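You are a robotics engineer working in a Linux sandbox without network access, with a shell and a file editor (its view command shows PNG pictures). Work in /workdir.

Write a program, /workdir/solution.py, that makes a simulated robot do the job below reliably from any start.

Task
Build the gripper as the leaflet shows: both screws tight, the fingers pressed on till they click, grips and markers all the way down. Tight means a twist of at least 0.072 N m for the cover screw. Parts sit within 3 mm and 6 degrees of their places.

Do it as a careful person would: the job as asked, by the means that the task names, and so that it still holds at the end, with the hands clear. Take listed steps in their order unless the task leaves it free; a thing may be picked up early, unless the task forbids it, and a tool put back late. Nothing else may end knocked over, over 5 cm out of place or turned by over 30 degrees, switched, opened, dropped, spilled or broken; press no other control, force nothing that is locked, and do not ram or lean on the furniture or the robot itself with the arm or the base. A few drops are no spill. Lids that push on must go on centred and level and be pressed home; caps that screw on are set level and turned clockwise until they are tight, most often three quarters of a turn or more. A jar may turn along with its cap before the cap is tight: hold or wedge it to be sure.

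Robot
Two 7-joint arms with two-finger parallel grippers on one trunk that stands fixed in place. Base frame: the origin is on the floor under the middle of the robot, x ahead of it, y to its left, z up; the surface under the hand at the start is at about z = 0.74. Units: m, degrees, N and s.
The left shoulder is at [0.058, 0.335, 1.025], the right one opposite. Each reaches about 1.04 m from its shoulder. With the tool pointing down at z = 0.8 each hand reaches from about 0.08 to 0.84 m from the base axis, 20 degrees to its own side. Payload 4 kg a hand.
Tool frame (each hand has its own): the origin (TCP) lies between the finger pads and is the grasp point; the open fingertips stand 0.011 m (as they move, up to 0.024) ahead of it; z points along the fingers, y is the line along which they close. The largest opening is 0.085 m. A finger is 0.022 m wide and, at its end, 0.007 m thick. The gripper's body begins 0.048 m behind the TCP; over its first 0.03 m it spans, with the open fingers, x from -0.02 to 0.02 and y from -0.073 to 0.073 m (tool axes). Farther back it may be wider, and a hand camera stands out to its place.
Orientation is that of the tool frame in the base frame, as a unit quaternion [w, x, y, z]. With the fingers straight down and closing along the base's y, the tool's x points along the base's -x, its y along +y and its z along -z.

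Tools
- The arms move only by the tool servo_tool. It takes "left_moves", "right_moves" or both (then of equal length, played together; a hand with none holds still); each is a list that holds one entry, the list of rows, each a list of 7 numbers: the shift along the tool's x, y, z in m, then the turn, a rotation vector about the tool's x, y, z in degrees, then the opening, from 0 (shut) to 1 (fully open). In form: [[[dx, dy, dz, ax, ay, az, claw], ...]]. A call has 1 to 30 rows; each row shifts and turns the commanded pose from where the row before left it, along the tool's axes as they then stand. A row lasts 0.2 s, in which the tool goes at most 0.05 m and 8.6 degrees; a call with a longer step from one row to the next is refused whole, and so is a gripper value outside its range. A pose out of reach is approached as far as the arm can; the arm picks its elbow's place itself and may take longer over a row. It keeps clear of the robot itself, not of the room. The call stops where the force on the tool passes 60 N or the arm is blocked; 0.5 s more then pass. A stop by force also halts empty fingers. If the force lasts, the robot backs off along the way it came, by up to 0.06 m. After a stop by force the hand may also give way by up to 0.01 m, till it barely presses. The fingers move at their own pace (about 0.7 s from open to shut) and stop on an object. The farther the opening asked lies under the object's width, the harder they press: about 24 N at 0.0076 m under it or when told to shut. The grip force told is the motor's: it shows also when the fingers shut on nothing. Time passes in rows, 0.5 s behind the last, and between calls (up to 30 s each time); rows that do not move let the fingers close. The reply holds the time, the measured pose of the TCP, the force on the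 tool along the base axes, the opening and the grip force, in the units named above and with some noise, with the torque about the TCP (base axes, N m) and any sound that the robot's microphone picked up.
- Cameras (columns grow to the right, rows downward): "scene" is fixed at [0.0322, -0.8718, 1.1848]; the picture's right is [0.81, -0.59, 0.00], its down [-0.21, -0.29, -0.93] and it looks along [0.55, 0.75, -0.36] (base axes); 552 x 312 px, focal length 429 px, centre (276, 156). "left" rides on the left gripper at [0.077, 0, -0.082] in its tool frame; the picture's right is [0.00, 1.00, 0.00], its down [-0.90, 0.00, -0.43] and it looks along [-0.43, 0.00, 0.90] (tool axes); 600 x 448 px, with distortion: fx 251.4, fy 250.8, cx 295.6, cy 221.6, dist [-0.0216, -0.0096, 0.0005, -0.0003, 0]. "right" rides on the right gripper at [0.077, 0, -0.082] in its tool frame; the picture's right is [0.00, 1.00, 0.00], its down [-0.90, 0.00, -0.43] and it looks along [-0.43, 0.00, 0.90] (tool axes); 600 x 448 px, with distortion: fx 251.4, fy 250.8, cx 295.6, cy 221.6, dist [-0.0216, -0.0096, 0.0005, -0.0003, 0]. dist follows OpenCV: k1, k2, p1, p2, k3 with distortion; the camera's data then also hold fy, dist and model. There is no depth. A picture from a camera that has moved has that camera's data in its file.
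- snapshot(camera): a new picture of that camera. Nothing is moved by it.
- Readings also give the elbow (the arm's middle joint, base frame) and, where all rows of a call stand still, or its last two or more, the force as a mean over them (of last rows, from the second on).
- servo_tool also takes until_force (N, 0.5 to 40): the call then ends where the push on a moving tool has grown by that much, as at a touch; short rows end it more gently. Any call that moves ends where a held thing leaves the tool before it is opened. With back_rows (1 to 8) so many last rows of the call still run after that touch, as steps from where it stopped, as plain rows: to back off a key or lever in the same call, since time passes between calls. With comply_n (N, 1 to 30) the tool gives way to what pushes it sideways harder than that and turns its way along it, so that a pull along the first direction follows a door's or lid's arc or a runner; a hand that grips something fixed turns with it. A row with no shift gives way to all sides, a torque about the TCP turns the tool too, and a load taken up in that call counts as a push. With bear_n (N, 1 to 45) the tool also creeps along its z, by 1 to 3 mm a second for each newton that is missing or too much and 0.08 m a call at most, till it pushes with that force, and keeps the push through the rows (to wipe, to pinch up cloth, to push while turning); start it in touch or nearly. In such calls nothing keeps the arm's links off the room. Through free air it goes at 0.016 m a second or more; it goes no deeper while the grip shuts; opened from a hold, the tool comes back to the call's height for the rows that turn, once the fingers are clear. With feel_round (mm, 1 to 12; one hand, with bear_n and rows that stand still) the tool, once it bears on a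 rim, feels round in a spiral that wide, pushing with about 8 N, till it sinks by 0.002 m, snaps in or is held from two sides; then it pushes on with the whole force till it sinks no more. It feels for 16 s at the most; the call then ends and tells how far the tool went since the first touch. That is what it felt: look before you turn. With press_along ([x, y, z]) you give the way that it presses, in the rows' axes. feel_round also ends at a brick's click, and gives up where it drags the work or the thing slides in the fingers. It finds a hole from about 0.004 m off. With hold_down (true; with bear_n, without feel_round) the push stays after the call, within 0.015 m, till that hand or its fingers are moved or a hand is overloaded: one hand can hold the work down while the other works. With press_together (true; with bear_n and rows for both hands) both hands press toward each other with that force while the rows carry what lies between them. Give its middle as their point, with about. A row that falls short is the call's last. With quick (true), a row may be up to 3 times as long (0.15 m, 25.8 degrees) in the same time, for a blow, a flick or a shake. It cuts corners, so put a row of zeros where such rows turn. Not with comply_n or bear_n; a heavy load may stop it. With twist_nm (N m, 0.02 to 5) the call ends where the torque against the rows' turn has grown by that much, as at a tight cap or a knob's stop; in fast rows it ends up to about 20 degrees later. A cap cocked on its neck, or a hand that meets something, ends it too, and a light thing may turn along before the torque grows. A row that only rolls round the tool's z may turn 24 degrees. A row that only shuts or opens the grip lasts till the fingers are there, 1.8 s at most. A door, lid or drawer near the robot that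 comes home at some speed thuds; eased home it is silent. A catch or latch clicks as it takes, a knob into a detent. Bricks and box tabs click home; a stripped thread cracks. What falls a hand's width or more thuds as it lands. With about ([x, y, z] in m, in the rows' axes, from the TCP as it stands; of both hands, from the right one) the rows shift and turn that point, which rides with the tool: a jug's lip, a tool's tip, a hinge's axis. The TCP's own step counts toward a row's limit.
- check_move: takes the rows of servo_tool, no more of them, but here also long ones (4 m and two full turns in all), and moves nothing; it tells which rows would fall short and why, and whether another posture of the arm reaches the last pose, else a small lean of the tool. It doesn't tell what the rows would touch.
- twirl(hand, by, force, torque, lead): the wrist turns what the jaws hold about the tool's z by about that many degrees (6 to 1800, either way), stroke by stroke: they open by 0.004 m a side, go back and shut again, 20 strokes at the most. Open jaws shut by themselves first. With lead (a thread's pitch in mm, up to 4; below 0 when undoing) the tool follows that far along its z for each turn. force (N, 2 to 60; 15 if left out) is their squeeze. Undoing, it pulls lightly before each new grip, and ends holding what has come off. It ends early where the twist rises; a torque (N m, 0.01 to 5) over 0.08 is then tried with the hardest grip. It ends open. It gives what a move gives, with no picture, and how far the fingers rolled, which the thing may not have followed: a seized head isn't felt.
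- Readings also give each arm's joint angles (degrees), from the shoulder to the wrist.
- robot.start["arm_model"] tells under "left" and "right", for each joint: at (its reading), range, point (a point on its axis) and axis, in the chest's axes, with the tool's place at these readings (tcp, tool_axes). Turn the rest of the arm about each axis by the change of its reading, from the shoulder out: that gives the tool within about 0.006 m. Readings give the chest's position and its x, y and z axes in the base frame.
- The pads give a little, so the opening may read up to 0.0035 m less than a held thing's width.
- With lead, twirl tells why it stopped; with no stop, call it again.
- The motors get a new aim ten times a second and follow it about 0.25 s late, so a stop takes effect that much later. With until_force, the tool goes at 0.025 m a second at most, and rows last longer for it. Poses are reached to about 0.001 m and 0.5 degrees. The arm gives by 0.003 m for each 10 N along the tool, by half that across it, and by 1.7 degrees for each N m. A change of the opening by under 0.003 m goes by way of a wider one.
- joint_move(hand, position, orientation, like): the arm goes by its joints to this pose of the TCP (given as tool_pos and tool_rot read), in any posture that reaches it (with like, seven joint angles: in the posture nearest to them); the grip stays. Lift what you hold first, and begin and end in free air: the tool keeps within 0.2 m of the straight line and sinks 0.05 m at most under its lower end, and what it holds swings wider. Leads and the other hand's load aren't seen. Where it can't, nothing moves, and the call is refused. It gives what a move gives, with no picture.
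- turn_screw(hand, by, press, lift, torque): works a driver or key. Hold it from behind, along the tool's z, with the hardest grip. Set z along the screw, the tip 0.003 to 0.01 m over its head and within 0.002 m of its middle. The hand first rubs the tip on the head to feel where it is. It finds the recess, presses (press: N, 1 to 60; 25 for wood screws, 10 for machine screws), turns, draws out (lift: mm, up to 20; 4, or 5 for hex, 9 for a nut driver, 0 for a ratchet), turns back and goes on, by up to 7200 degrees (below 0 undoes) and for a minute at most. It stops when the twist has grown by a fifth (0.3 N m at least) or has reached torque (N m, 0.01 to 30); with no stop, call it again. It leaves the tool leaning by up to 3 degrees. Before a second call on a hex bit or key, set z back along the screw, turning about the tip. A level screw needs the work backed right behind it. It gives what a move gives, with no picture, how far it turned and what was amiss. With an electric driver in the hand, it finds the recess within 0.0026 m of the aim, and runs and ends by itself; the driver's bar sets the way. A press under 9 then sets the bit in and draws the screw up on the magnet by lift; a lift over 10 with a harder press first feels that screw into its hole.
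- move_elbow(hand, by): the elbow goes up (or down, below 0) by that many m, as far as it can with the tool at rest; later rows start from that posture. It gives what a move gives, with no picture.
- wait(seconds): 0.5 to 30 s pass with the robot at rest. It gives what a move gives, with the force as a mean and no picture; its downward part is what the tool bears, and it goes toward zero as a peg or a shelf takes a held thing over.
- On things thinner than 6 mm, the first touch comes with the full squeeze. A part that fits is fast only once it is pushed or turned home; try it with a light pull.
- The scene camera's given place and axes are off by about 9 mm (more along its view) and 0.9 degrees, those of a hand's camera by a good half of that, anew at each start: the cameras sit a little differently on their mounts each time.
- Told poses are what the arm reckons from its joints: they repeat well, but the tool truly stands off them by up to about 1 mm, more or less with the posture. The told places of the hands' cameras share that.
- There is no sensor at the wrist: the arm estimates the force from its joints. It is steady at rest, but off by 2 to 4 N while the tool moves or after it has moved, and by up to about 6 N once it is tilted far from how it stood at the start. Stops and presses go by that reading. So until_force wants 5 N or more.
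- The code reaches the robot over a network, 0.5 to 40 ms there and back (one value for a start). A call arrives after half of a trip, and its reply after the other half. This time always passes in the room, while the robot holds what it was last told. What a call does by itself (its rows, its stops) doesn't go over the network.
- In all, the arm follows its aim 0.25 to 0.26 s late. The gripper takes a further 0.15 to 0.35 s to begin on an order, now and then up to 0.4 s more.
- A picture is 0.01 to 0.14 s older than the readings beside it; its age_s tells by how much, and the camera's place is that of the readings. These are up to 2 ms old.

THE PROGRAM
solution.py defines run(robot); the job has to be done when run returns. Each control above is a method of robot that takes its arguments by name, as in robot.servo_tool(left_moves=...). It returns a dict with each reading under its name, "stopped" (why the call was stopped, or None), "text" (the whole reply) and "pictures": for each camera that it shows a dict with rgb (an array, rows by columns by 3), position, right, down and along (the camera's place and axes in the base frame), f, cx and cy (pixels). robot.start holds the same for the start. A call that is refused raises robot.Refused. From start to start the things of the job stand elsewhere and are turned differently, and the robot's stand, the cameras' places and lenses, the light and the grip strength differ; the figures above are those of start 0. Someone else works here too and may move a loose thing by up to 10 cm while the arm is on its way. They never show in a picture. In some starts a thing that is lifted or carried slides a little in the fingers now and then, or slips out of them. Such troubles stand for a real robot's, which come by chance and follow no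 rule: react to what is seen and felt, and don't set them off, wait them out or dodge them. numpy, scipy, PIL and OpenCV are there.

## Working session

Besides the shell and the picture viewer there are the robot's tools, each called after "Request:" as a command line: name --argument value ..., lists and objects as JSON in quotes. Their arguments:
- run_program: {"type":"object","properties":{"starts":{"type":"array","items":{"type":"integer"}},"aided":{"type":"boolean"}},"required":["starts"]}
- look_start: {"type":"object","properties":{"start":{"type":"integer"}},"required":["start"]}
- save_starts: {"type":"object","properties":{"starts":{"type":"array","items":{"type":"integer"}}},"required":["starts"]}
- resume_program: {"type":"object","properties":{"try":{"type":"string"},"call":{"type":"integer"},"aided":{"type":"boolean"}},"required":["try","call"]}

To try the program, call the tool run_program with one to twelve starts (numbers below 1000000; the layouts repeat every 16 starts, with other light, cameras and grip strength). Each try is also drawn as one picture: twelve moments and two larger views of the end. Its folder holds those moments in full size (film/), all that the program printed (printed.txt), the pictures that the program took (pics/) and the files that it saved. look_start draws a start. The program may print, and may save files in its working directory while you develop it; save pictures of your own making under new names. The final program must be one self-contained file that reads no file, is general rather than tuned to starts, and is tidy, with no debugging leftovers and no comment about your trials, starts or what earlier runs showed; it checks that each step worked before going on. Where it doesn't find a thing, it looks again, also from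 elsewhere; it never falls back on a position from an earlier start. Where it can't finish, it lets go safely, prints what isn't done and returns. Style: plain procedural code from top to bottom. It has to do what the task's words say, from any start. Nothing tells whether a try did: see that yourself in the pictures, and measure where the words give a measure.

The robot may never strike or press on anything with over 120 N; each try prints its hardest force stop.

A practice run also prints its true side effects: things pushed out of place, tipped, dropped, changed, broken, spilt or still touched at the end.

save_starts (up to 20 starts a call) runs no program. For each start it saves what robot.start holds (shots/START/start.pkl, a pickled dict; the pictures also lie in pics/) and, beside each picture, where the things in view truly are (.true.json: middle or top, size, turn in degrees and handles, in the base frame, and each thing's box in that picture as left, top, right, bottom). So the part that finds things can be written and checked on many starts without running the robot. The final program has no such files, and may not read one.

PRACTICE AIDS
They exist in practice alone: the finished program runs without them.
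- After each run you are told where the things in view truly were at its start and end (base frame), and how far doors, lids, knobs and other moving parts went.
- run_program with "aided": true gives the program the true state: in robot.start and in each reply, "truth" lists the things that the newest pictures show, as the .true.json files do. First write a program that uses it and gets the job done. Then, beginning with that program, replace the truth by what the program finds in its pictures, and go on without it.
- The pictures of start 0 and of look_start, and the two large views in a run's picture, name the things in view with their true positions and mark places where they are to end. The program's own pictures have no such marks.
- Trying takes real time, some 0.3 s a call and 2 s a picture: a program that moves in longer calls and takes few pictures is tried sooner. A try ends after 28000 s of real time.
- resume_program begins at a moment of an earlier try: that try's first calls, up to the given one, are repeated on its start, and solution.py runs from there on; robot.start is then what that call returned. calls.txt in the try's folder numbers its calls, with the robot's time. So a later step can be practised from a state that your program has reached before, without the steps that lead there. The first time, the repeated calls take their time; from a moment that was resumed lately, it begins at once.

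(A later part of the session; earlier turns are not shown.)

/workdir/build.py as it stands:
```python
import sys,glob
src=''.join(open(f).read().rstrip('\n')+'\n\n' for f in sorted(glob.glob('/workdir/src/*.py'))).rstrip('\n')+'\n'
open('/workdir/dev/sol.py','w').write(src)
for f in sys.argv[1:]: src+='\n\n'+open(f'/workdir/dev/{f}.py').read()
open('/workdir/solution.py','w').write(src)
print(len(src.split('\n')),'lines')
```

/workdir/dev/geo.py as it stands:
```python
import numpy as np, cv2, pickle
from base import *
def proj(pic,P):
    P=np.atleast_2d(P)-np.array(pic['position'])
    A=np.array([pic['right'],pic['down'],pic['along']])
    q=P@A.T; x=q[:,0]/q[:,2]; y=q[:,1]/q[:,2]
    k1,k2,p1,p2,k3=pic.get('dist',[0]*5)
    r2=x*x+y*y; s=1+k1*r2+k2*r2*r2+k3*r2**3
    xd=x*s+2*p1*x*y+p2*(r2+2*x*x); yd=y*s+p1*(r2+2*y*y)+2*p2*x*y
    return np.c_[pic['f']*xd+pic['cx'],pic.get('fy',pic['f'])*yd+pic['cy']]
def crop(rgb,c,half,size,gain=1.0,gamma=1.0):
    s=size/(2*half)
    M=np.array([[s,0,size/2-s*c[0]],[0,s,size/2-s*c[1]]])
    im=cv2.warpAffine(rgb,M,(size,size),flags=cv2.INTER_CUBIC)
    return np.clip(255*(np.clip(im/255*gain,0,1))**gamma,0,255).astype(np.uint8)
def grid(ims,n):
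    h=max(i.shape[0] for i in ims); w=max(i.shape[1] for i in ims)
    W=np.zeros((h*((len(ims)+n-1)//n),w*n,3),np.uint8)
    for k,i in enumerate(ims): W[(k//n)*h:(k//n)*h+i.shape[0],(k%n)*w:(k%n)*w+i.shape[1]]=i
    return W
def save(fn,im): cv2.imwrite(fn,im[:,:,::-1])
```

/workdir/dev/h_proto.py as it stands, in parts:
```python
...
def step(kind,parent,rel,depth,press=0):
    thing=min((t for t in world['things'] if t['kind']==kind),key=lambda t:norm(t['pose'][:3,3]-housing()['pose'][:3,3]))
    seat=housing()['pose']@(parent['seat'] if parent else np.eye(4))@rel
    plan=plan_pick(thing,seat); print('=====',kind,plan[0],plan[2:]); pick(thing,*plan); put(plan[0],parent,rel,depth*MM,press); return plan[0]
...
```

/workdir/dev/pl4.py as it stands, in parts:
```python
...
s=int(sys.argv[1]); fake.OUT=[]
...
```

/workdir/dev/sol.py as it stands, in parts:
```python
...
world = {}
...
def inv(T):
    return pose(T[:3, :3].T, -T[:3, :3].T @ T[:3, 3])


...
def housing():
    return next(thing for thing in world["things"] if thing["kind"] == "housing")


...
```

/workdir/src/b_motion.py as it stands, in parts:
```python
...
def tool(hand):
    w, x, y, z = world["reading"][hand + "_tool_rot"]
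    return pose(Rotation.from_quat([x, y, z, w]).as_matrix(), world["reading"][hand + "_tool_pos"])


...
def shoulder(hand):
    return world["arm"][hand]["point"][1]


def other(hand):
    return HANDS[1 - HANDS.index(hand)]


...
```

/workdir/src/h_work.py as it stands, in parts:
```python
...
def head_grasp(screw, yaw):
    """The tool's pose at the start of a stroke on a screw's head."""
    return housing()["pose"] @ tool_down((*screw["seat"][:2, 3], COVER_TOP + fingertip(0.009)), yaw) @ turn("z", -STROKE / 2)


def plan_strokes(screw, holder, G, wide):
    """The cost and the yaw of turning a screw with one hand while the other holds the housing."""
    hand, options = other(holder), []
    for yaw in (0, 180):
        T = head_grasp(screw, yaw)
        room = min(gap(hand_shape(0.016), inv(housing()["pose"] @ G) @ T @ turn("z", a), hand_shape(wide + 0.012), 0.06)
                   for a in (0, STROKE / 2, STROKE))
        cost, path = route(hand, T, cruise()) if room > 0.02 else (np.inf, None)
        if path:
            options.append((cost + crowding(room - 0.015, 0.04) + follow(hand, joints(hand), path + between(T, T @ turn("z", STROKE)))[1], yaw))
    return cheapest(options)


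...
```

```bash
cd /workdir; cat > dev/h_base.py <<'EOF'
import pickle,sys,time,os,traceback,resource
NAMES={'gripper housing':'housing','servo':'servo','pinion':'pinion','jaw rack':'rack','slotted cover':'cover','finger grip':'grip','finger marker':'marker','cover screw':'screw','gripper finger':'finger'}
CALLS=[0]; TRUTH={}; LOGF=open('log.txt','a'); NOTE=[]
def out(*a): print(CALLS[0],*a,file=LOGF,flush=True)
def f6(T): return ' '.join('%.2f'%v for v in np.r_[T[:3,3]*1e3,Rotation.from_matrix(T[:3,:3]).as_rotvec(degrees=True)])
def say(tag,*a):
    if a and isinstance(a[0],dict):
        thing,T,sup=a[:3]; F=a[3] if len(a)>3 else None
        d=inv(thing['pose'])@T if F is None else inv(F)@T@inv(thing['pose'])@F
        if F is not None: d[:3,3]=(inv(F)@T)[:3,3]-(inv(F)@thing['pose'])[:3,3]
        out(tag,thing['kind'],'sup %.2f'%sup,'d',f6(d),'| at',f6(T if F is None else inv(F)@T))
    elif tag in('entry','down','felt','pressed'):
        hand,seat=a; out(tag,f6(inv(housing()['pose']@seat)@tool(hand)@world['held'][hand]['in_hand']),'F',world['reading'][hand+'_contact_force'])
    elif tag=='TROUBLE':
        out(tag,a[0],'@',' '.join(f.name for f in traceback.extract_tb(sys.exc_info()[2]))); NOTE.append('%d %s'%(CALLS[0],a[0]))
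    else: out(tag,*[np.round(v,4) if isinstance(v,(float,np.ndarray)) else v for v in a])
class Spy:
    def __init__(s,robot): s.robot=robot; s.start=robot.start; s.Refused=robot.Refused
    def __getattr__(s,name):
        def call(**kw):
            r=getattr(s.robot,name)(**kw); CALLS[0]+=1
            if 'truth' in r: TRUTH['now']=r['truth']
            for l in r.get('text','').split('\n'):
                if l and not l.startswith(('left_','right_','t:','chest','truth','stopped: None','left joints allow','right joints allow')) and name!='snapshot': out('   >',l[:250])
            return r
        return call
_look=look
def look(hand):
    p=_look(hand); os.makedirs('p',exist_ok=True)
    st=dict(things=[(t['kind'],t['pose']) for t in world['things']],built=[(t['kind'],t['seat']) for t in world['built']],held={h:(t['kind'],t['in_hand']) for h,t in world['held'].items() if t},mount=dict(world['mount']),table=world['table'])
    pickle.dump(dict(p,state=st,truth=TRUTH.get('now')),open('p/%04d.pkl'%CALLS[0],'wb')); return p
def checkpoint(tag):
    pickle.dump({k:v for k,v in world.items() if k not in ('robot','shapes')}|{'calls':CALLS[0]},open('ck_%04d.pkl'%CALLS[0],'wb'))
    out('=========',tag,'t',world['reading']['t'],'cpu %.0f'%time.process_time(),'MB',resource.getrusage(0).ru_maxrss//1024)
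_insist=insist
def insist(step,*args,**kw):
    checkpoint(step.__name__+' '+(args[0] if args and isinstance(args[0],str) else ''))
    return _insist(step,*args,**kw)
_run=run
def run(robot):
    try: _run(Spy(robot))
    except Exception: out(traceback.format_exc()); print(traceback.format_exc()[-600:])
    out('END t',world['reading']['t'],'cpu %.0f'%time.process_time())
    print('built',len(world['built']),'calls',CALLS[0],'t %.0f'%world['reading']['t'],'troubles',len(NOTE),NOTE[:3])
EOF
cd dev; cat showp.py; cat dbg.py; for s in 0 3 7; do OMP_NUM_THREADS=1 python pl4.py $s; done
```

```text
from dbg import *
world['shapes']=make_shapes()
def loadp(run,n):
    p=pickle.load(open(glob.glob(f'/workdir/runs/{run}*/p/%04d.pkl'%n)[0],'rb')); world['mount']=p['state']['mount']; return p
if __name__=='__main__':
    ims=[]
    for n in sys.argv[3:]:
        p=loadp(sys.argv[2],int(n)); ims.append(np.ascontiguousarray((255*(p['rgb']/255)**.75).astype(np.uint8)[::-1,::-1]))
    save('/workdir/v/%s.png'%sys.argv[1],grid(ims,2 if len(ims)<5 else 3))
import sys,pickle,time,json,glob; sys.path.insert(0,'/workdir/dev')
from sol import *
import sol
from geo import crop,grid,save
np.set_printoptions(precision=2,suppress=True,linewidth=170)
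NAMES={'gripper housing':'housing','servo':'servo','pinion':'pinion','jaw rack':'rack','slotted cover':'cover','finger grip':'grip','finger marker':'marker','cover screw':'screw','gripper finger':'finger'}
OFFS={'rack':(-28.0,5.85),'finger':(10.7,0)}
def true_pose(t):
    k=NAMES[t['name']]; o=OFFS.get(k,(0,0))
    return shift(t['centre'][0],t['centre'][1],t['foot_top_z'][0])@turn('z',t['yaw'])@shift(o[0]*MM,o[1]*MM)
class Fake:
    def __init__(s,st): s.start=st
def survey_data(s):
    d=pickle.load(open(glob.glob(f'/workdir/runs/0[01][90]_start{s}/survey.pkl')[0],'rb')); setup(Fake(d['start'])); T={}
    for p in d['pics']:
        p.update(opening=FULL_WIDTH,load=None,tool=told_camera(p)@inv(world['told_mount'][p['hand']]))
        for t in p['truth'] or []: T[(t['name'],tuple(t['centre']))]=t
    for t in d['start']['truth']: T[(t['name'],tuple(t['centre']))]=t
    return d['pics'],list(T.values())
def draw(pic,items,half=None,size=400,gamma=.7,c=None,r=.9):
    uvs=[project(pic,moved(T,sh['points'][edges_in_view(pic,sh,T,scr)])) for sh,T,scr in items]; al=np.concatenate(uvs)
    if c is None: c=(al.min(0)+al.max(0))/2 if len(al) else np.array([300.,224])
    if half is None: half=max(20,(al.max(0)-al.min(0)).max()*.6) if len(al) else 200
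    im=crop(pic['rgb'],c,half,size,gamma=gamma); s=size/(2*half)
    for uv,col in zip(uvs,[(255,0,0),(0,255,255),(255,255,0),(255,0,255)]*9):
        for u in (uv-c)*s+size/2: cv2.circle(im,(int(round(u[0]*16)),int(round(u[1]*16))),int(r*16),col,-1,cv2.LINE_AA,4)
    return np.ascontiguousarray(im[::-1,::-1])
def show6(T): return np.r_[T[:3,3]*1e3,Rotation.from_matrix(T[:3,:3]).as_rotvec(degrees=True)]
right 60 cam up 2.4 clear 0.030 effort 3.9 [  34.   77.   57.  139.  -92.  117. -164.] (np.float64(2.0118663746709555), 0) [0.06, 0.06]
right 50 cam up 2.0 clear 0.030 effort 4.3 [-42.  75. -63. 138. -58. -12. 155.] (np.float64(inf), 180) [0.06, 0.06]
right 40 cam up 1.6 clear 0.030 effort inf  (inf, None) [0.06, 0.06]
right 40 cam down 1.6 clear 0.030 effort 1.4 [  2.  41.  -9. 139. -99.  34.   1.] (np.float64(1.8097107728494313), 0) [0.06, 0.06]
right 50 cam down 2.0 clear 0.030 effort 1.5 [ -4.  49.  -6. 140. -97.  46.  12.] (np.float64(0.57541085735588), 0) [0.06, 0.06]
right 60 cam down 4.0 clear 0.030 effort 1.5 [-11.  56.  -5. 138. -92.  55.  17.] (np.float64(0.320244226587855), 0) [0.06, 0.06]
FAIL left [-20.  15.  -6.  94.   2.  71. 104.] [ 450.    435.53 1020.      0.     -0.     90.  ] [ 330.   -124.2   845.26   27.41  -27.41   86.94] 0.8848
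0 16 [ 63.  68. -14.  40.  24. 107.  18.] 0.8283764894876123 inf
360 50 [ 113.   86.  121.  115.  -75.   89. -173.] inf inf
-360 50 [ -35.   69. -115.  115.   62.   85.  174.] inf inf
right 60 cam up 2.4 clear 0.030 effort 3.6 [  25.   75.   55.  138.  -85.  112. -159.] (np.float64(2.036866374670956), 0) [0.06, 0.06]
right 50 cam up 2.0 clear 0.030 effort 3.9 [-46.  67. -54. 138. -36.   1. 138.] (np.float64(inf), 180) [0.06, 0.06]
right 40 cam up 1.6 clear 0.030 effort inf  (inf, None) [0.06, 0.06]
right 40 cam down 1.6 clear 0.030 effort 1.4 [-16.  43. -21. 140. -91.  26.   1.] (np.float64(1.8347107728494312), 0) [0.06, 0.06]
right 50 cam down 2.0 clear 0.030 effort 1.4 [-20.  50. -16. 139. -88.  37.   9.] (np.float64(0.6004108573558851), 0) [0.06, 0.06]
right 60 cam down 4.0 clear 0.030 effort 1.2 [-25.  57. -14. 137. -81.  46.  12.] (np.float64(0.34524422658785575), 0) [0.06, 0.06]
left 60 cam up 2.4 clear 0.030 effort inf  (np.float64(1.1547672409512837), 0) [0.06, 0.06]
left 50 cam up 2.0 clear 0.030 effort 2.2 [  50.   56.   41.  138. -109.   82.  172.] (np.float64(2.4195430285979116), 0) [0.06, 0.06]
left 40 cam up 1.6 clear 0.030 effort 1.2 [  36.   41.   11.  134. -108.   44.  168.] (inf, None) [0.06, 0.06]
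left 40 cam down 1.6 clear 0.030 effort 1.0 [  43.   42.   21.  134. -107.   50.  -15.] (np.float64(0.9772495901356215), 0) [0.06, 0.06]
left 50 cam down 2.0 clear 0.030 effort 1.6 [  35.   49.   20.  137. -110.   66.   -1.] (np.float64(0.7700608703178631), 0) [0.06, 0.06]
left 60 cam down 4.0 clear 0.030 effort 1.9 [  28.   57.   18.  138. -109.   78.    8.] (np.float64(0.7452442265878554), 180) [0.06, 0.06]
FAIL right [-20.  15.  -6.  94.   2.  71. -76.] [ 450.   -435.76 1020.     -0.      0.     90.  ] [330.    24.2  845.26 -27.41 -27.41 -86.94] 0.8848
0 28 [ 45.  60. -39.  70.  40.  98.   3.] 0.0 inf
360 71 [ -28.   84. -122.  120.   71.   91.  169.] inf inf
-360 28 [ 101.   78.  123.  122.  -64.   86. -174.] inf inf
right 60 cam up 2.4 clear 0.030 effort 3.9 [  31.   77.   58.  137.  -89.  117. -164.] (np.float64(2.036866374670956), 0) [0.06, 0.06]
right 50 cam up 2.0 clear 0.030 effort 3.9 [-42.  68. -56. 137. -46.  -1. 144.] (np.float64(inf), 180) [0.06, 0.06]
right 40 cam up 1.6 clear 0.030 effort inf  (inf, None) [0.06, 0.06]
right 40 cam down 1.6 clear 0.030 effort 1.1 [ -7.  42. -15. 138. -92.  30.  -2.] (np.float64(1.8347107728494312), 0) [0.06, 0.06]
right 50 cam down 2.0 clear 0.030 effort 1.2 [-12.  49. -11. 138. -91.  42.   8.] (np.float64(0.6004108573558851), 0) [0.06, 0.06]
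right 60 cam down 4.0 clear 0.030 effort 1.1 [-18.  56.  -9. 136. -85.  51.  12.] (np.float64(0.34524422658785503), 0) [0.06, 0.06]
FAIL left [-12.  15.   5.  94.  -1.  71. 107.] [ 450.    435.66 1020.      0.     -0.     90.  ] [ 340.   -144.2   845.26   27.41  -27.41   86.94] 0.8848
0 16 [ 65.  72.  -6.  28.  19. 112.  23.] 1.834409696971471 inf
360 50 [ 104.  106.  139.  112.  -86.  115. -169.] inf inf
-360 50 [ -33.   69. -114.  114.   63.   85.  174.] inf inf
```

```bash
cd /workdir; python - <<'EOF'
p='src/h_work.py'; s=open(p).read()
s=s.replace("""    hand, options = other(holder), []
    for yaw in (0, 180):
        T = head_grasp(screw, yaw)
""","""    hand, options = other(holder), []
    if ((housing()["pose"] @ G)[1, 3] - head_grasp(screw, 0)[1, 3]) * shoulder(holder)[1] < 0:
        return np.inf, None
    for yaw in (0, 180):
        T = head_grasp(screw, yaw)
""")
open(p,'w').write(s)
EOF
python build.py h_base; cd dev; (OMP_NUM_THREADS=1 python fake.py 0 3 7 > o1.txt &  OMP_NUM_THREADS=1 python fake.py 8 15 4 > o2.txt; wait); cat o1.txt o2.txt
```

```text
1706 lines
0 30s sim 667 SET housing [ 0.33 -0.03]|p:rack inf -|tilt44|SET rack [0.34 0.16]|b:('right', 0, 45, 'down')|b:('left', 0, 35, 'down')
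3 25s sim 625 SET housing [ 0.33 -0.07]|b:('right', 0, 55, 'down')|b:('left', 0, 35, 'down')
7 28s sim 658 SET housing [ 0.34 -0.05]|b:('right', 0, 55, 'down')|b:('left', 0, 35, 'down')|p:fing 3.2 l|p:fing inf -|tilt15|SET finger [0.38 0.11]
8 28s sim 652 SET housing [ 0.37 -0.09]|b:('left', 180, 35, 'down')|b:('right', 180, 55, 'down')|p:grip inf -|tilt15|SET grip [0.38 0.06]
15 32s sim 722 SET housing [0.35 0.13]|p:serv inf -|tilt15|SET servo [ 0.36 -0.09]|p:rack inf -|tilt15|SET rack [ 0.33 -0.09]|b:('left', 0, 45, 'down')|b:('right', 0, 45, 'down')|p:fing 8.3 r|tilt15|SET finger [ 0.34 -0.07]
4 30s sim 663 SET housing [0.38 0.05]|b:('left', 180, 35, 'down')|b:('right', 0, 35, 'down')|p:mark inf -|tilt14|SET marker [ 0.37 -0.09]
```

Request:
run_program --starts '[4,1]' --aided true

```text
start 4: the program ran to its end; ended at 568 s after 343 calls; force stops 0; side effects: none; picture: runs/020_start4/film.png
truly, at the start (base frame, m): gripper housing middle [0.45, -0.001, 0.766], turned 18.0 degrees; servo middle [0.453, -0.114, 0.762], turned -145.0 degrees; pinion middle [0.397, -0.099, 0.743], turned 73.0 degrees; jaw rack middle [0.675, 0.029, 0.757], turned -53.0 degrees; jaw rack middle [0.591, 0.005, 0.757], turned 88.0 degrees; slotted cover middle [0.672, 0.15, 0.744], turned 165.0 degrees; finger grip middle [0.45, 0.339, 0.752], turned 113.0 degrees; finger marker middle [0.563, -0.063, 0.749], turned -87.0 degrees; finger grip middle [0.384, 0.285, 0.75], turned 59.0 degrees; finger marker middle [0.754, -0.038, 0.749], turned -13.0 degrees; cover screw middle [0.582, -0.221, 0.75], turned 54.0 degrees; cover screw middle [0.554, -0.361, 0.75], turned 151.0 degrees; gripper finger middle [0.712, -0.109, 0.767], turned 42.0 degrees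; gripper finger middle [0.566, 0.305, 0.767], turned -165.0 degrees; cross screwdriver middle [0.709, -0.275, 0.755], turned 170.0 degrees; rover battery middle [0.509, -0.48, 0.753], turned -90.0 degrees
truly, at the end (base frame, m): gripper housing middle [0.36, -0.11, 0.764], turned 90.0 degrees; servo middle [0.36, -0.11, 0.768], turned -90.0 degrees; pinion middle [0.36, -0.111, 0.785], turned 68.0 degrees; jaw rack middle [0.354, -0.103, 0.797], turned -90.0 degrees; jaw rack middle [0.366, -0.118, 0.797], turned 90.0 degrees; slotted cover middle [0.672, 0.15, 0.744], turned 165.0 degrees; finger grip middle [0.45, 0.339, 0.752], turned 113.0 degrees; finger marker middle [0.563, -0.063, 0.749], turned -87.0 degrees; finger grip middle [0.384, 0.285, 0.75], turned 59.0 degrees; finger marker middle [0.754, -0.038, 0.749], turned -13.0 degrees; cover screw middle [0.582, -0.221, 0.75], turned 54.0 degrees; cover screw middle [0.554, -0.361, 0.75], turned 151.0 degrees; gripper finger middle [0.712, -0.109, 0.767], turned 42.0 degrees; gripper finger middle [0.566, 0.305, 0.767], turned -165.0 degrees; rover battery middle [0.509, -0.48, 0.753], turned -90.0 degrees; gear motor middle [0.509, -0.591, 0.751], turned 90.0 degrees
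Not finished: the fingers cannot get at the rack
built 3 calls 343 t 568 troubles 8 ['153 the rack does not go in', '263 the rack does not sit right', '288 the rack is not where it was']

start 1: the program ran to its end; ended at 371 s after 230 calls; force stops 0; side effects: none; picture: runs/020_start1/film.png
truly, at the start (base frame, m): gripper housing middle [0.495, -0.165, 0.766], turned 170.0 degrees; servo middle [0.621, 0.095, 0.762], turned -140.0 degrees; pinion middle [0.723, 0.032, 0.745], turned -114.0 degrees; jaw rack middle [0.652, -0.097, 0.757], turned -13.0 degrees; jaw rack middle [0.55, -0.453, 0.757], turned 65.0 degrees; slotted cover middle [0.492, 0.109, 0.744], turned -64.0 degrees; finger grip middle [0.905, 0.088, 0.752], turned -150.0 degrees; finger marker middle [0.624, -0.212, 0.749], turned -138.0 degrees; finger grip middle [0.729, -0.066, 0.752], turned 90.0 degrees; finger marker middle [0.742, -0.224, 0.749], turned 114.0 degrees; cover screw middle [0.713, -0.125, 0.75], turned 16.0 degrees; cover screw middle [0.643, -0.053, 0.75], turned 102.0 degrees; gripper finger middle [0.756, -0.28, 0.767], turned 44.0 degrees; gripper finger middle [0.687, 0.161, 0.767], turned -73.0 degrees; cross screwdriver middle [0.738, -0.442, 0.755], turned -156.0 degrees; rover battery middle [0.559, -0.63, 0.753], turned -90.0 degrees
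truly, at the end (base frame, m): gripper housing middle [0.35, 0.11, 0.764], turned 90.0 degrees; servo middle [0.351, 0.11, 0.768], turned -90.0 degrees; pinion middle [0.351, 0.11, 0.785], turned -141.0 degrees; jaw rack middle [0.652, -0.097, 0.757], turned -13.0 degrees; jaw rack middle [0.55, -0.453, 0.757], turned 65.0 degrees; slotted cover middle [0.492, 0.109, 0.744], turned -64.0 degrees; finger grip middle [0.729, -0.066, 0.752], turned 90.0 degrees; rover battery middle [0.559, -0.63, 0.753], turned -90.0 degrees; cross screwdriver middle [0.738, -0.442, 0.755], turned -156.0 degrees; rover deck middle [0.699, -0.605, 0.748], turned -90.0 degrees; gear motor middle [0.559, -0.741, 0.751], turned 90.0 degrees; rover wheel middle [0.645, -0.741, 0.772], turned 0.0 degrees
Not finished: the fingers cannot get at the pinion
built 1 calls 230 t 371 troubles 8 ['41 the housing slipped out of the fingers', '160 the pinion does not sit right', '183 the pinion is not where it was']
```

```bash
cd /workdir; cut -c1-200 runs/020_start4/log.txt | head -150
```

```text
2    > left hand out of reach, approached as far as the arm can: row 1
27 cal 0.97318655
27 cal 0.88520736
27 found leaflet [(np.float64(0.61), array([0.875, 0.003, 0.876]), 0)]
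27 found housing [(np.float64(0.73), array([ 0.45 , -0.002,  0.765]), 0)]
27 found cover [(np.float64(0.83), array([0.672, 0.15 , 0.744]), 0)]
27 found screwdriver [(np.float64(0.48), array([ 0.702, -0.275,  0.754]), 0)]
27 found block [(np.float64(0.69), array([ 0.579, -0.15 ,  0.747]), 0)]
27 found servo [(np.float64(0.67), array([ 0.453, -0.114,  0.762]), 0)]
27 found finger [(np.float64(0.64), array([0.566, 0.305, 0.767]), 0), (np.float64(0.58), array([ 0.712, -0.11 ,  0.766]), 0), (np.float64(0.15), array([ 0.734, -0.599,  0.766]), 0)]
27 found pinion [(np.float64(0.49), array([ 0.397, -0.099,  0.743]), 0), (np.float64(0.14), array([ 0.509, -0.593,  0.745]), 0), (np.float64(0.12), array([ 0.621, -0.605,  0.744]), 0)]
27 found grip [(np.float64(0.77), array([0.449, 0.339, 0.752]), 0), (np.float64(0.71), array([0.384, 0.285, 0.75 ]), 0), (np.float64(0.16), array([ 0.5  , -0.028,  0.749]), 0)]
27 found rack [(np.float64(0.63), array([0.675, 0.029, 0.756]), 0), (np.float64(0.62), array([0.591, 0.005, 0.757]), 0), (np.float64(0.28), array([ 0.762, -0.011,  0.755]), 0)]
27 found marker [(np.float64(0.62), array([ 0.563, -0.063,  0.748]), 0), (np.float64(0.6), array([ 0.754, -0.039,  0.748]), 0), (np.float64(0.25), array([ 0.696, -0.454,  0.748]), 0)]
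27 found screw [(np.float64(0.56), array([ 0.552, -0.361,  0.751]), 0), (np.float64(0.3), array([ 0.564, -0.4  ,  0.749]), 0), (np.float64(0.29), array([ 0.582, -0.221,  0.75 ]), 0)]
27 ========= add servo t 31.7 cpu 100 MB 292
29 confirm housing sup 0.86 d -0.55 0.43 1.26 -0.17 0.28 0.09 | at 449.61 -1.40 739.42 -0.36 0.08 18.10
32 between housing sup 0.83 d -0.03 0.06 0.14 0.15 -0.03 0.01 | at 449.56 -1.35 739.56 -0.21 0.07 18.10
35 width 0.058 0.058 36.9
38 hold housing sup 0.78 d -0.47 0.21 0.27 -0.06 -0.34 0.18 | at 51.54 0.21 60.15 -0.28 179.61 -0.09
40    > stopped in row 12 (left hand): the force on the tool changed by as much as was asked; the commanded pose now lies on the row's line, as far along as the tool got
40 set_down housing sup 0.00 d 0.00 0.00 -1.38 -0.19 0.01 0.00 | at 380.84 50.24 737.62 -0.16 -0.14 89.82
42 plan servo 0.4365 ('left', (0.022, 0.044), 0)
44 confirm servo sup 0.88 d 0.15 0.33 -0.06 0.23 0.21 0.11 | at 453.19 -114.08 739.44 -0.46 0.06 35.11
47 between servo sup 0.87 d -0.01 0.06 0.27 0.19 -0.03 0.13 | at 453.15 -114.03 739.71 -0.26 0.09 35.24
51 width 0.0221 0.022 37.0
54 hold servo sup 0.87 d -0.35 -0.02 0.09 -0.06 -0.15 0.15 | at -0.41 -0.02 41.67 -0.24 179.80 -0.10
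54 confirm housing sup 0.84 d -0.79 0.92 -1.84 -0.30 0.16 0.06 | at 379.92 49.44 737.16 -0.37 -0.11 89.88
54 work housing sup 0.83 d 0.26 0.02 -0.27 0.28 -0.19 0.09 | at 379.91 49.71 736.90 0.01 -0.03 89.97
57 hold servo sup 0.88 d 0.15 0.07 -0.33 -0.12 -0.23 -0.01 | at -0.25 0.05 41.35 -0.22 179.57 -0.28
57 work housing sup 0.85 d -0.23 0.13 0.37 -0.05 0.06 -0.05 | at 379.78 49.47 737.27 -0.08 -0.02 89.91
63 entry -0.27 -0.35 46.03 0.08 -0.30 0.11 F [-0.7, -0.1, -1.8]
65    > stopped in row 12 (left hand): the force on the tool changed by as much as was asked; the commanded pose now lies on the row's line, as far along as the tool got
65 down -0.10 -0.46 0.83 0.00 -0.22 -0.05 F [-0.4, 0.3, -0.3]
71 work housing sup 0.83 d 0.18 0.03 0.15 0.04 -0.04 0.06 | at 379.75 49.65 737.42 -0.02 -0.02 89.97
71 inspect servo sup 0.87 d 0.00 0.38 0.36 0.10 -0.78 0.11 | at 0.00 0.38 8.41 0.10 -0.78 0.11
71 ========= add pinion t 120.7 cpu 104 MB 292
71 plan pinion 0.8976 ('left', (0.0233, 0.0453), 0)
73 confirm pinion sup 0.88 d -0.72 -0.53 -0.03 -1.18 0.89 -1.57 | at 396.49 -99.60 737.91 -0.95 0.47 -4.01
76 between pinion sup 0.86 d -0.12 -0.16 0.11 0.16 -0.15 -0.27 | at 396.36 -99.75 738.02 -0.79 0.31 -4.28
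83 width 0.0236 0.0233 36.9
86 hold pinion sup 0.82 d -0.16 -0.08 -0.13 0.23 -0.06 0.21 | at -0.29 -0.08 25.36 -127.40 126.94 0.25
86 confirm housing sup 0.81 d 0.33 -0.84 -0.28 -0.19 0.01 -0.15 | at 380.58 49.98 737.14 -0.19 -0.16 89.83
86 work housing sup 0.82 d 0.03 0.01 -0.02 0.19 -0.02 0.01 | at 380.57 50.01 737.12 -0.02 -0.03 89.83
86 parent servo sup 0.86 d -0.15 0.03 0.03 -0.01 -0.23 0.02 | at -0.14 0.41 8.08 -0.01 -0.23 0.13
89 hold pinion sup 0.87 d -0.10 -0.02 -0.10 0.17 -0.71 -0.14 | at -0.39 -0.10 25.26 -126.80 126.66 -0.35
89 work housing sup 0.82 d -0.19 0.35 0.29 -0.00 0.02 -0.02 | at 380.22 49.82 737.41 -0.04 -0.01 89.81
89 parent servo sup 0.79 d -0.05 0.07 0.08 0.04 -0.02 0.18 | at -0.20 0.49 8.17 0.03 -0.25 0.32
95 entry -0.37 0.29 12.17 0.15 -0.34 0.01 F [0.0, -0.5, -1.4]
96 down 0.20 0.01 0.57 0.15 -0.34 0.01 F [-0.3, 2.1, 5.2]
102 work housing sup 0.85 d -0.18 0.11 -0.02 -0.05 -0.02 0.06 | at 380.11 49.64 737.39 -0.06 -0.06 89.87
102 inspect pinion sup 0.84 d -0.10 -0.37 0.71 0.53 0.22 0.06 | at -0.73 0.64 42.97 0.58 -0.32 -102.48
102 ========= add rack t 155.6 cpu 107 MB 292
102 plan rack 0.7999 ('right', (0.0091, 0.0311), 0)
105 confirm rack sup 0.68 d 0.94 -1.56 2.32 0.67 0.73 -0.00 | at 585.93 -22.31 741.83 0.47 0.83 88.19
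108 between rack sup 0.72 d -0.20 0.02 0.58 0.80 0.35 -0.02 | at 585.90 -22.51 742.41 0.83 1.73 88.16
115 width 0.0092 0.0091 37.3
118 hold rack sup 0.73 d -0.50 -0.01 0.32 0.01 0.02 -0.59 | at -1.20 -0.01 45.94 -126.55 127.86 -0.14
118 confirm housing sup 0.69 d 1.59 -1.30 -0.76 0.13 0.14 -0.09 | at 381.41 51.22 736.63 -0.06 0.15 89.79
118 work housing sup 0.69 d -0.00 0.03 0.00 -0.04 -0.12 -0.01 | at 381.38 51.22 736.63 -0.00 0.03 89.77
121 hold rack sup 0.69 d 0.30 0.04 -0.05 0.11 0.40 0.13 | at -0.90 0.03 45.89 126.69 -127.72 -0.43
121 work housing sup 0.62 d -0.20 0.25 0.09 -0.04 -0.03 -0.06 | at 381.13 51.02 736.72 -0.01 -0.03 89.71
122 entry -0.08 0.11 12.00 -0.02 0.12 0.18 F [-0.2, -0.2, 0.1]
123    > stopped in row 12 (right hand): the force on the tool changed by as much as was asked; the commanded pose now lies on the row's line, as far along as the tool got
123 down 0.22 -0.29 3.20 -0.02 0.12 0.18 F [-0.7, 0.7, 1.4]
124    > stopped in row 7 (right hand): the force on the tool changed by as much as was asked; the commanded pose now lies on the row's line, as far along as the tool got
124 pressed 0.41 -0.49 3.10 -0.02 0.01 0.18 F [-0.9, 1.0, 1.7]
127 hold rack sup 0.70 d -0.58 0.21 0.14 -0.37 -0.76 0.20 | at -1.48 0.24 46.03 -126.86 127.45 -0.81
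127 confirm housing sup 0.62 d 0.14 -0.27 0.25 0.12 0.07 0.07 | at 381.40 51.16 736.97 0.03 0.13 89.78
127 work housing sup 0.62 d 0.01 -0.02 0.03 -0.08 -0.03 0.03 | at 381.42 51.17 737.00 -0.00 0.04 89.81
130 hold rack sup 0.69 d 0.28 0.06 -0.01 0.03 0.37 0.05 | at -1.19 0.30 46.02 126.99 -127.47 0.38
130 work housing sup 0.63 d -0.10 0.07 -0.02 -0.03 -0.02 -0.07 | at 381.35 51.06 736.98 -0.02 0.00 89.74
136 entry 0.05 0.79 12.19 -0.10 0.09 -0.09 F [-0.5, 0.7, 1.1]
137    > stopped in row 12 (right hand): the force on the tool changed by as much as was asked; the commanded pose now lies on the row's line, as far along as the tool got
137 down -0.44 0.29 2.79 -0.10 0.09 -0.09 F [-0.2, 0.0, 1.4]
138    > stopped in row 7 (right hand): the force on the tool changed by as much as was asked; the commanded pose now lies on the row's line, as far along as the tool got
138 pressed -0.24 0.09 2.79 -0.10 0.09 -0.09 F [0.0, 0.2, 2.0]
141 hold rack sup 0.68 d -0.43 0.05 0.11 -0.13 -0.55 0.04 | at -1.62 0.35 46.13 -126.92 127.31 -1.13
141 confirm housing sup 0.65 d 0.04 -0.09 -0.26 -0.02 0.22 0.03 | at 381.44 51.10 736.72 -0.21 0.16 89.77
141 work housing sup 0.64 d 0.01 0.00 -0.02 0.02 -0.20 -0.02 | at 381.44 51.11 736.70 -0.03 0.02 89.75
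144 hold rack sup 0.67 d 0.32 0.06 -0.07 -0.00 0.36 0.03 | at -1.30 0.41 46.06 127.09 -127.42 0.74
144 work housing sup 0.65 d -0.08 0.04 0.22 -0.02 -0.00 -0.02 | at 381.40 51.03 736.92 -0.04 -0.00 89.72
150 entry -0.36 -0.26 11.49 -0.23 -0.13 0.31 F [-1.3, 0.5, 0.6]
151    > stopped in row 12 (right hand): the force on the tool changed by as much as was asked; the commanded pose now lies on the row's line, as far along as the tool got
151 down 0.35 -0.96 2.89 -0.23 -0.13 0.31 F [-0.5, -0.4, 1.0]
152    > stopped in row 7 (right hand): the force on the tool changed by as much as was asked; the commanded pose now lies on the row's line, as far along as the tool got
152 pressed 0.45 -0.96 2.79 -0.23 -0.13 0.31 F [-0.4, -0.7, 1.3]
153 TROUBLE the rack does not go in @ insist add
156 hold rack sup 0.78 d -0.52 0.11 0.15 -0.24 -0.72 -0.18 | at -1.82 0.52 46.22 -126.68 127.43 -1.81
158    > stopped in row 9 (right hand): the force on the tool changed by as much as was asked; the commanded pose now lies on the row's line, as far along as the tool got
158 set_down rack sup 0.00 d 0.00 0.00 1.06 0.35 0.06 -0.00 | at 340.77 -140.83 740.06 0.29 0.23 59.96
160 plan rack 0.3936 ('right', (0.0091, 0.0311), 0)
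162 confirm rack sup 0.71 d 1.15 -0.11 0.88 1.36 0.30 -0.57 | at 341.44 -139.89 739.88 1.07 0.98 59.38
165 between rack sup 0.72 d -0.17 0.04 -0.24 0.11 -0.05 0.19 | at 341.31 -140.01 739.64 1.20 0.99 59.57
169 width 0.0089 0.0091 36.5
172 hold rack sup 0.68 d -0.40 -0.08 0.22 0.13 0.36 -0.20 | at -0.20 -0.08 45.28 126.98 -127.42 -0.45
172 confirm housing sup 0.64 d -0.03 0.17 0.15 0.06 0.17 0.08 | at 381.23 51.00 737.07 -0.13 0.18 89.81
172 work housing sup 0.63 d -0.02 0.01 0.03 -0.03 -0.16 0.00 | at 381.22 50.99 737.10 -0.02 0.03 89.81
175 hold rack sup 0.65 d 0.28 0.05 -0.12 0.08 0.32 0.14 | at 0.07 -0.03 45.16 127.02 -127.15 -0.89
175 work housing sup 0.64 d -0.06 0.15 -0.11 -0.01 -0.01 -0.04 | at 381.07 50.93 736.98 -0.01 0.02 89.77
181 entry -0.55 0.32 12.25 -0.26 0.23 -0.05 F [-0.5, 0.5, 0.5]
182    > stopped in row 13 (right hand): the force on the tool changed by as much as was asked; the commanded pose now lies on the row's line, as far along as the tool got
182 down -0.55 0.22 2.25 -0.26 0.23 -0.05 F [-1.0, 0.0, 1.4]
183    > stopped in row 7 (right hand): the force on the tool changed by as much as was asked; the commanded pose now lies on the row's line, as far along as the tool got
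183 pressed -0.45 0.12 2.25 -0.26 0.23 -0.05 F [-1.1, 0.0, 2.0]
186 hold rack sup 0.71 d -0.40 -0.01 0.25 0.01 -0.25 0.03 | at -0.32 -0.04 45.40 127.18 -127.25 -0.62
186 confirm housing sup 0.67 d 0.23 -0.41 -0.19 0.14 0.11 0.04 | at 381.48 51.16 736.79 0.00 0.22 89.81
186 work housing sup 0.66 d 0.01 0.03 0.04 -0.12 -0.10 0.03 | at 381.45 51.16 736.83 -0.02 0.04 89.84
189 hold rack sup 0.67 d 0.28 0.02 -0.06 0.06 0.35 0.11 | at -0.04 -0.01 45.34 127.16 -126.98 -1.08
189 work housing sup 0.64 d -0.07 0.16 0.10 -0.04 -0.02 -0.08 | at 381.29 51.10 736.93 -0.03 -0.01 89.76
195 entry -0.53 0.29 12.02 0.02 0.16 0.28 F [-0.6, -0.1, 0.2]
196    > stopped in row 12 (right hand): the force on the tool changed by as much as was asked; the commanded pose now lies on the row's line, as far along as the tool got
196 down -0.43 0.30 2.22 0.02 0.16 0.28 F [-0.2, -0.3, 1.4]
197    > stopped in row 6 (right hand): the force on the tool changed by as much as was asked; the commanded pose now lies on the row's line, as far along as the tool got
197 pressed -0.33 0.20 2.22 0.02 0.16 0.28 F [-0.5, -1.0, 1.8]
200 hold rack sup 0.71 d -0.39 -0.10 0.26 0.13 -0.29 -0.05 | at -0.43 -0.12 45.60 -127.31 127.24 0.89
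200 confirm housing sup 0.65 d 0.04 -0.28 -0.06 0.06 0.17 0.08 | at 381.57 51.14 736.87 -0.12 0.17 89.84
200 work housing sup 0.64 d 0.01 -0.02 -0.00 -0.02 -0.15 0.01 | at 381.59 51.15 736.87 -0.02 0.04 89.85
203 hold rack sup 0.67 d 0.38 0.05 -0.06 0.04 0.48 0.05 | at -0.05 -0.07 45.54 127.14 -126.97 -1.47
203 work housing sup 0.64 d -0.05 0.16 0.10 -0.01 -0.02 -0.08 | at 381.42 51.11 736.97 -0.01 0.02 89.77
209 entry 0.88 -0.12 11.89 -0.20 -0.46 -0.31 F [-0.4, -0.5, -0.1]
210    > stopped in row 13 (right hand): the force on the tool changed by as much as was asked; the commanded pose now lies on the row's line, as far along as the tool got
210 down 0.69 -0.02 1.79 -0.20 -0.34 -0.31 F [-1.0, 0.6, 1.5]
211    > stopped in row 7 (right hand): the force on the tool changed by as much as was asked; the commanded pose now lies on the row's line, as far along as the tool got
211 pressed 0.69 -0.12 1.79 -0.20 -0.34 -0.31 F [-1.0, -0.2, 1.5]
217 work housing sup 0.59 d -0.28 0.11 -0.29 -0.03 0.00 -0.20 | at 381.32 50.82 736.68 -0.03 -0.00 89.56
217 inspect rack sup 0.55 d -0.56 -0.74 2.24 -1.03 1.59 -0.26 | at -36.49 -0.74 44.54 -1.03 1.59 -0.26
219    > stopped in row 18 (right hand): the force on the tool changed by as much as was asked; the commanded pose now lies on the row's line, as far along as the tool got
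224 work housing sup 0.60 d 0.07 -0.15 -0.03 0.02 -0.01 0.15 | at 381.47 50.89 736.65 -0.00 0.01 89.71
224 inspect rack sup 0.52 d 0.03 -0.62 0.50 -1.55 0.10 -0.86 | at -35.90 -0.62 42.80 -1.55 0.10 -0.86
224 ========= add rack t 302.5 cpu 118 MB 292
224 plan rack 0.9607 ('left', (0.0091, 0.0311), 0)
227 confirm rack sup 0.78 d -0.24 -0.38 1.27 0.83 0.18 0.56 | at 662.75 54.52 740.33 0.17 0.12 -53.34
230 between rack sup 0.76 d -0.23 -0.11 0.16 0.27 -0.01 0.05 | at 662.53 54.64 740.48 0.41 -0.01 -53.29
237 width 0.0089 0.0091 37.4
240 hold rack sup 0.78 d -0.23 -0.24 0.03 0.47 0.80 -0.15 | at -0.51 -0.24 45.25 126.94 -127.28 -1.41
240 confirm housing sup 0.67 d -1.31 0.55 0.08 -0.44 0.48 -0.03 | at 380.91 49.58 736.73 -0.73 0.04 89.68
240 work housing sup 0.66 d -0.01 0.05 -0.01 0.38 -0.46 0.16 | at 380.86 49.57 736.71 -0.07 -0.02 89.84
243 hold rack sup 0.86 d 0.20 0.01 -0.19 0.12 0.03 0.02 | at -0.31 -0.23 45.06 127.01 -127.29 -1.58
243 work housing sup 0.61 d 0.28 0.04 0.24 -0.04 0.01 0.03 | at 380.83 49.85 736.95 -0.11 -0.04 89.87
249 entry -0.03 0.59 11.93 0.21 -0.31 -0.32 F [-0.2, -0.2, -1.7]
250    > stopped in row 13 (left hand): the force on the tool changed by as much as was asked; the commanded pose now lies on the row's line, as far along as the tool got
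250 down 0.16 0.39 1.32 -0.01 -0.32 -0.09 F [-0.6, 0.5, 0.1]
256 work housing sup 0.57 d -0.01 -0.18 0.01 0.09 -0.08 -0.07 | at 381.01 49.84 736.96 0.03 -0.03 89.80
256 inspect rack sup 0.82 d 0.20 -0.12 1.87 -0.48 0.79 -0.14 | at 35.73 0.12 44.17 -1.25 -0.75 179.85
258    > stopped in row 17 (left hand): the force on the tool changed by as much as was asked; the commanded pose now lies on the row's line, as far along as the tool got
263 work housing sup 0.60 d -0.13 0.02 0.08 -0.00 -0.00 -0.04 | at 380.99 49.71 737.04 0.04 -0.04 89.75
263 inspect rack sup 0.86 d 0.24 -0.37 1.87 -1.03 0.61 -0.10 | at 35.69 0.37 44.17 -0.95 -1.61 179.89
263 TROUBLE the rack does not sit right @ insist add
268 confirm housing sup 0.61 d 0.55 -1.34 -0.56 -0.79 0.06 -0.05 | at 382.34 50.26 736.48 -0.63 -0.62 89.70
```

```bash
cd /workdir; cut -c1-200 runs/020_start1/log.txt | sed -n 14,110p
```

```text
27 found screw [(np.float64(0.56), array([ 0.642, -0.054,  0.748]), 0), (np.float64(0.54), array([ 0.712, -0.125,  0.749]), 0), (np.float64(0.34), array([ 0.682, -0.62 ,  0.749]), 0)]
27 ========= add servo t 38.3 cpu 132 MB 295
29 confirm housing sup 0.82 d -0.51 -0.97 -0.29 -0.21 0.11 0.07 | at 496.31 -164.75 738.74 -2.31 -0.30 169.96
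32 between housing sup 0.78 d 0.06 -0.07 0.27 -0.03 -0.02 -0.01 | at 496.26 -164.67 739.01 -2.28 -0.35 169.96
39 width 0.0581 0.058 38.9
41    > stopped in row 8 (left hand): the held thing left the tool; the commanded pose is now the measured one
41 TROUBLE the housing slipped out of the fingers @ insist add place_housing shift_aside set_down travel play
52 found housing [(np.float64(0.65), array([ 0.48 , -0.154,  0.766]), 0)]
54 confirm housing sup 0.78 d -0.64 0.18 -0.29 -0.08 -0.02 -0.09 | at 479.89 -154.15 738.89 -0.24 -1.33 2.23
57 between housing sup 0.73 d 0.25 0.02 0.07 -0.05 -0.08 0.01 | at 480.13 -154.12 738.97 -0.29 -1.41 2.24
64 width 0.0581 0.058 38.4
67 hold housing sup 0.73 d -0.44 0.45 -0.02 -0.38 0.04 0.16 | at 52.44 0.45 58.86 0.25 -179.77 0.60
69    > stopped in row 10 (right hand): the force on the tool changed by as much as was asked; the commanded pose now lies on the row's line, as far along as the tool got
69 set_down housing sup 0.00 d 0.00 0.00 -1.11 0.06 0.07 -0.00 | at 390.25 -20.82 737.89 0.10 0.01 -90.08
71 plan servo 0.6403 ('left', (0.022, 0.044), 0)
74 confirm servo sup 0.92 d -0.04 -1.02 0.18 -0.35 0.53 -0.65 | at 621.78 93.99 738.93 -0.50 -0.06 39.95
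77 between servo sup 0.90 d -0.03 0.19 0.73 0.45 -0.13 0.34 | at 621.63 94.12 739.66 -0.02 -0.03 40.30
84 width 0.0221 0.022 38.9
87 hold servo sup 0.87 d -0.59 0.15 -0.04 -0.42 0.04 -0.07 | at -0.89 0.15 41.40 0.10 179.99 -0.66
87 confirm housing sup 0.80 d 0.50 0.94 -1.47 0.15 0.15 0.24 | at 391.19 -21.33 737.53 0.24 -0.00 -89.84
87 work housing sup 0.80 d 0.02 0.02 -0.10 -0.13 -0.13 0.00 | at 391.21 -21.35 737.43 0.04 -0.00 -89.84
90 hold servo sup 0.86 d 0.27 0.10 -0.38 -0.22 -0.09 0.08 | at -0.62 0.26 41.02 -0.03 179.90 -1.00
90 work housing sup 0.81 d -0.08 -0.04 -0.10 -0.01 -0.04 -0.13 | at 391.17 -21.27 737.33 -0.00 -0.03 -89.96
96 entry 0.53 0.20 46.40 0.09 -0.20 0.11 F [-2.3, 0.5, -0.2]
98    > stopped in row 11 (left hand): the force on the tool changed by as much as was asked; the commanded pose now lies on the row's line, as far along as the tool got
98 down 0.24 0.42 0.50 0.09 -0.20 0.11 F [-1.2, 0.1, 2.0]
104 work housing sup 0.82 d -0.11 0.28 -0.13 -0.01 -0.01 -0.13 | at 391.45 -21.15 737.20 -0.02 -0.03 -90.10
104 inspect servo sup 0.86 d 0.27 -0.31 0.05 -0.31 -0.77 0.70 | at -0.27 0.31 8.10 -1.21 0.48 -179.29
104 ========= add pinion t 190.4 cpu 157 MB 295
104 plan pinion inf None
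106 confirm pinion sup 0.84 d 1.47 0.16 0.29 -1.17 -0.84 -10.49 | at 724.59 31.98 739.30 0.32 -0.31 -11.10
109 between pinion sup 0.85 d -0.01 -0.12 0.76 -0.13 0.01 -0.34 | at 724.55 31.86 740.06 0.19 -0.28 -11.44
115 width 0.0235 0.0233 38.5
118 hold pinion sup 0.79 d -0.63 0.01 -0.12 -0.16 -0.22 0.34 | at -9.66 0.01 26.80 -144.97 90.46 -19.49
120    > stopped in row 9 (left hand): the force on the tool changed by as much as was asked; the commanded pose now lies on the row's line, as far along as the tool got
120 set_down pinion sup 0.00 d 0.00 0.00 -1.19 0.23 -0.25 0.00 | at 360.24 119.51 737.81 0.08 -0.35 -60.05
122 plan pinion 1.0629 ('left', (0.0233, 0.0453), 0)
124 confirm pinion sup 0.84 d 0.48 -0.12 -0.84 0.38 0.62 0.44 | at 360.37 119.03 738.16 0.67 0.36 -59.61
127 between pinion sup 0.83 d -0.04 0.00 0.14 0.08 0.11 -0.13 | at 360.35 119.07 738.30 0.80 0.42 -59.74
134 width 0.0235 0.0233 38.7
137 hold pinion sup 0.77 d -0.21 -0.01 0.06 0.24 0.43 -0.14 | at -0.99 -0.01 25.96 -152.15 95.86 0.29
137 confirm housing sup 0.77 d -0.08 -0.27 -0.41 -0.15 0.21 0.15 | at 391.18 -21.07 736.79 0.03 0.25 -89.95
137 work housing sup 0.77 d 0.06 -0.02 0.26 0.14 -0.16 -0.03 | at 391.15 -21.13 737.05 0.01 0.02 -89.98
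137 parent servo sup 0.74 d -0.51 -0.27 0.03 -0.23 -0.04 -0.43 | at 0.24 0.59 8.08 -0.07 0.36 -179.72
140 hold pinion sup 0.78 d -0.05 -0.05 0.04 0.23 0.14 -0.10 | at -1.04 -0.06 26.00 -151.97 95.93 0.67
140 work housing sup 0.81 d -0.06 -0.00 0.16 0.03 -0.02 -0.01 | at 391.15 -21.07 737.21 0.02 -0.01 -89.99
140 parent servo sup 0.85 d -0.18 0.26 0.08 0.33 0.03 0.08 | at 0.42 0.33 8.16 -0.02 -0.16 -179.65
146 entry 0.20 0.18 11.83 -0.09 -0.36 0.23 F [-1.1, 0.5, 0.0]
147 down -0.23 -0.53 0.63 -0.17 -0.22 0.23 F [-2.2, 1.2, 5.0]
153 work housing sup 0.81 d 0.19 0.01 0.13 -0.02 -0.02 -0.02 | at 391.16 -21.26 737.34 -0.01 -0.01 -90.01
153 inspect pinion sup 0.84 d 0.81 -0.62 1.46 0.90 -0.37 -0.41 | at 1.42 0.66 43.72 1.00 0.06 51.37
155    > stopped in row 20 (left hand): the force on the tool changed by as much as was asked; the commanded pose now lies on the row's line, as far along as the tool got
160 work housing sup 0.84 d 0.01 0.24 -0.21 -0.02 -0.01 -0.04 | at 391.40 -21.27 737.13 -0.04 -0.01 -90.04
160 inspect pinion sup 0.84 d 0.77 -0.42 1.42 0.25 0.62 0.00 | at 1.24 0.75 43.68 -0.05 0.70 51.78
160 TROUBLE the pinion does not sit right @ insist add
164 confirm housing sup 0.79 d 0.24 -0.08 0.19 -0.10 -0.10 0.01 | at 391.32 -21.50 737.32 -0.20 -0.01 -90.03
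167 between housing sup 0.81 d -0.21 0.08 0.22 0.04 0.02 0.01 | at 391.40 -21.29 737.54 -0.15 -0.03 -90.02
174 width 0.0581 0.058 38.8
177 hold housing sup 0.79 d -0.61 0.02 0.07 0.09 -0.07 0.10 | at 51.11 0.02 60.07 -179.91 -0.15 -0.18
179    > stopped in row 11 (left hand): the force on the tool changed by as much as was asked; the commanded pose now lies on the row's line, as far along as the tool got
179 set_down housing sup 0.00 d 0.00 0.00 -0.88 -0.07 -0.21 -0.00 | at 350.26 109.75 738.12 -0.22 -0.11 -89.93
181 plan pinion 1.0071 ('left', (0.0233, 0.0453), 0)
183 confirm pinion sup 0.03 d -14.25 4.98 1.68 -0.30 -0.55 -3.97 | at 384.07 -9.76 782.66 -0.08 0.12 -42.23
183 TROUBLE the pinion is not where it was @ insist add fetch pick grasp confirm
192 found pinion []
225 found pinion [(np.float64(0.34), array([0.56 , 0.653, 0.75 ]), 90), (np.float64(0.22), array([0.536, 0.653, 0.75 ]), 90), (np.float64(0.11), array([0.726, 0.622, 0.752]), 90)]
225 plan pinion inf None
225 TROUBLE the fingers cannot get at the pinion @ insist add fetch shift_aside
227 plan pinion inf None
227 TROUBLE the fingers cannot get at the pinion @ insist add fetch shift_aside
229 plan pinion inf None
229 TROUBLE the fingers cannot get at the pinion @ insist add fetch shift_aside
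229 plan pinion inf None
229 TROUBLE the fingers cannot get at the pinion @ insist add fetch shift_aside
229 plan pinion inf None
229 TROUBLE the fingers cannot get at the pinion @ insist add fetch shift_aside
229 plan pinion inf None
230 END t 371.1 cpu 191
```

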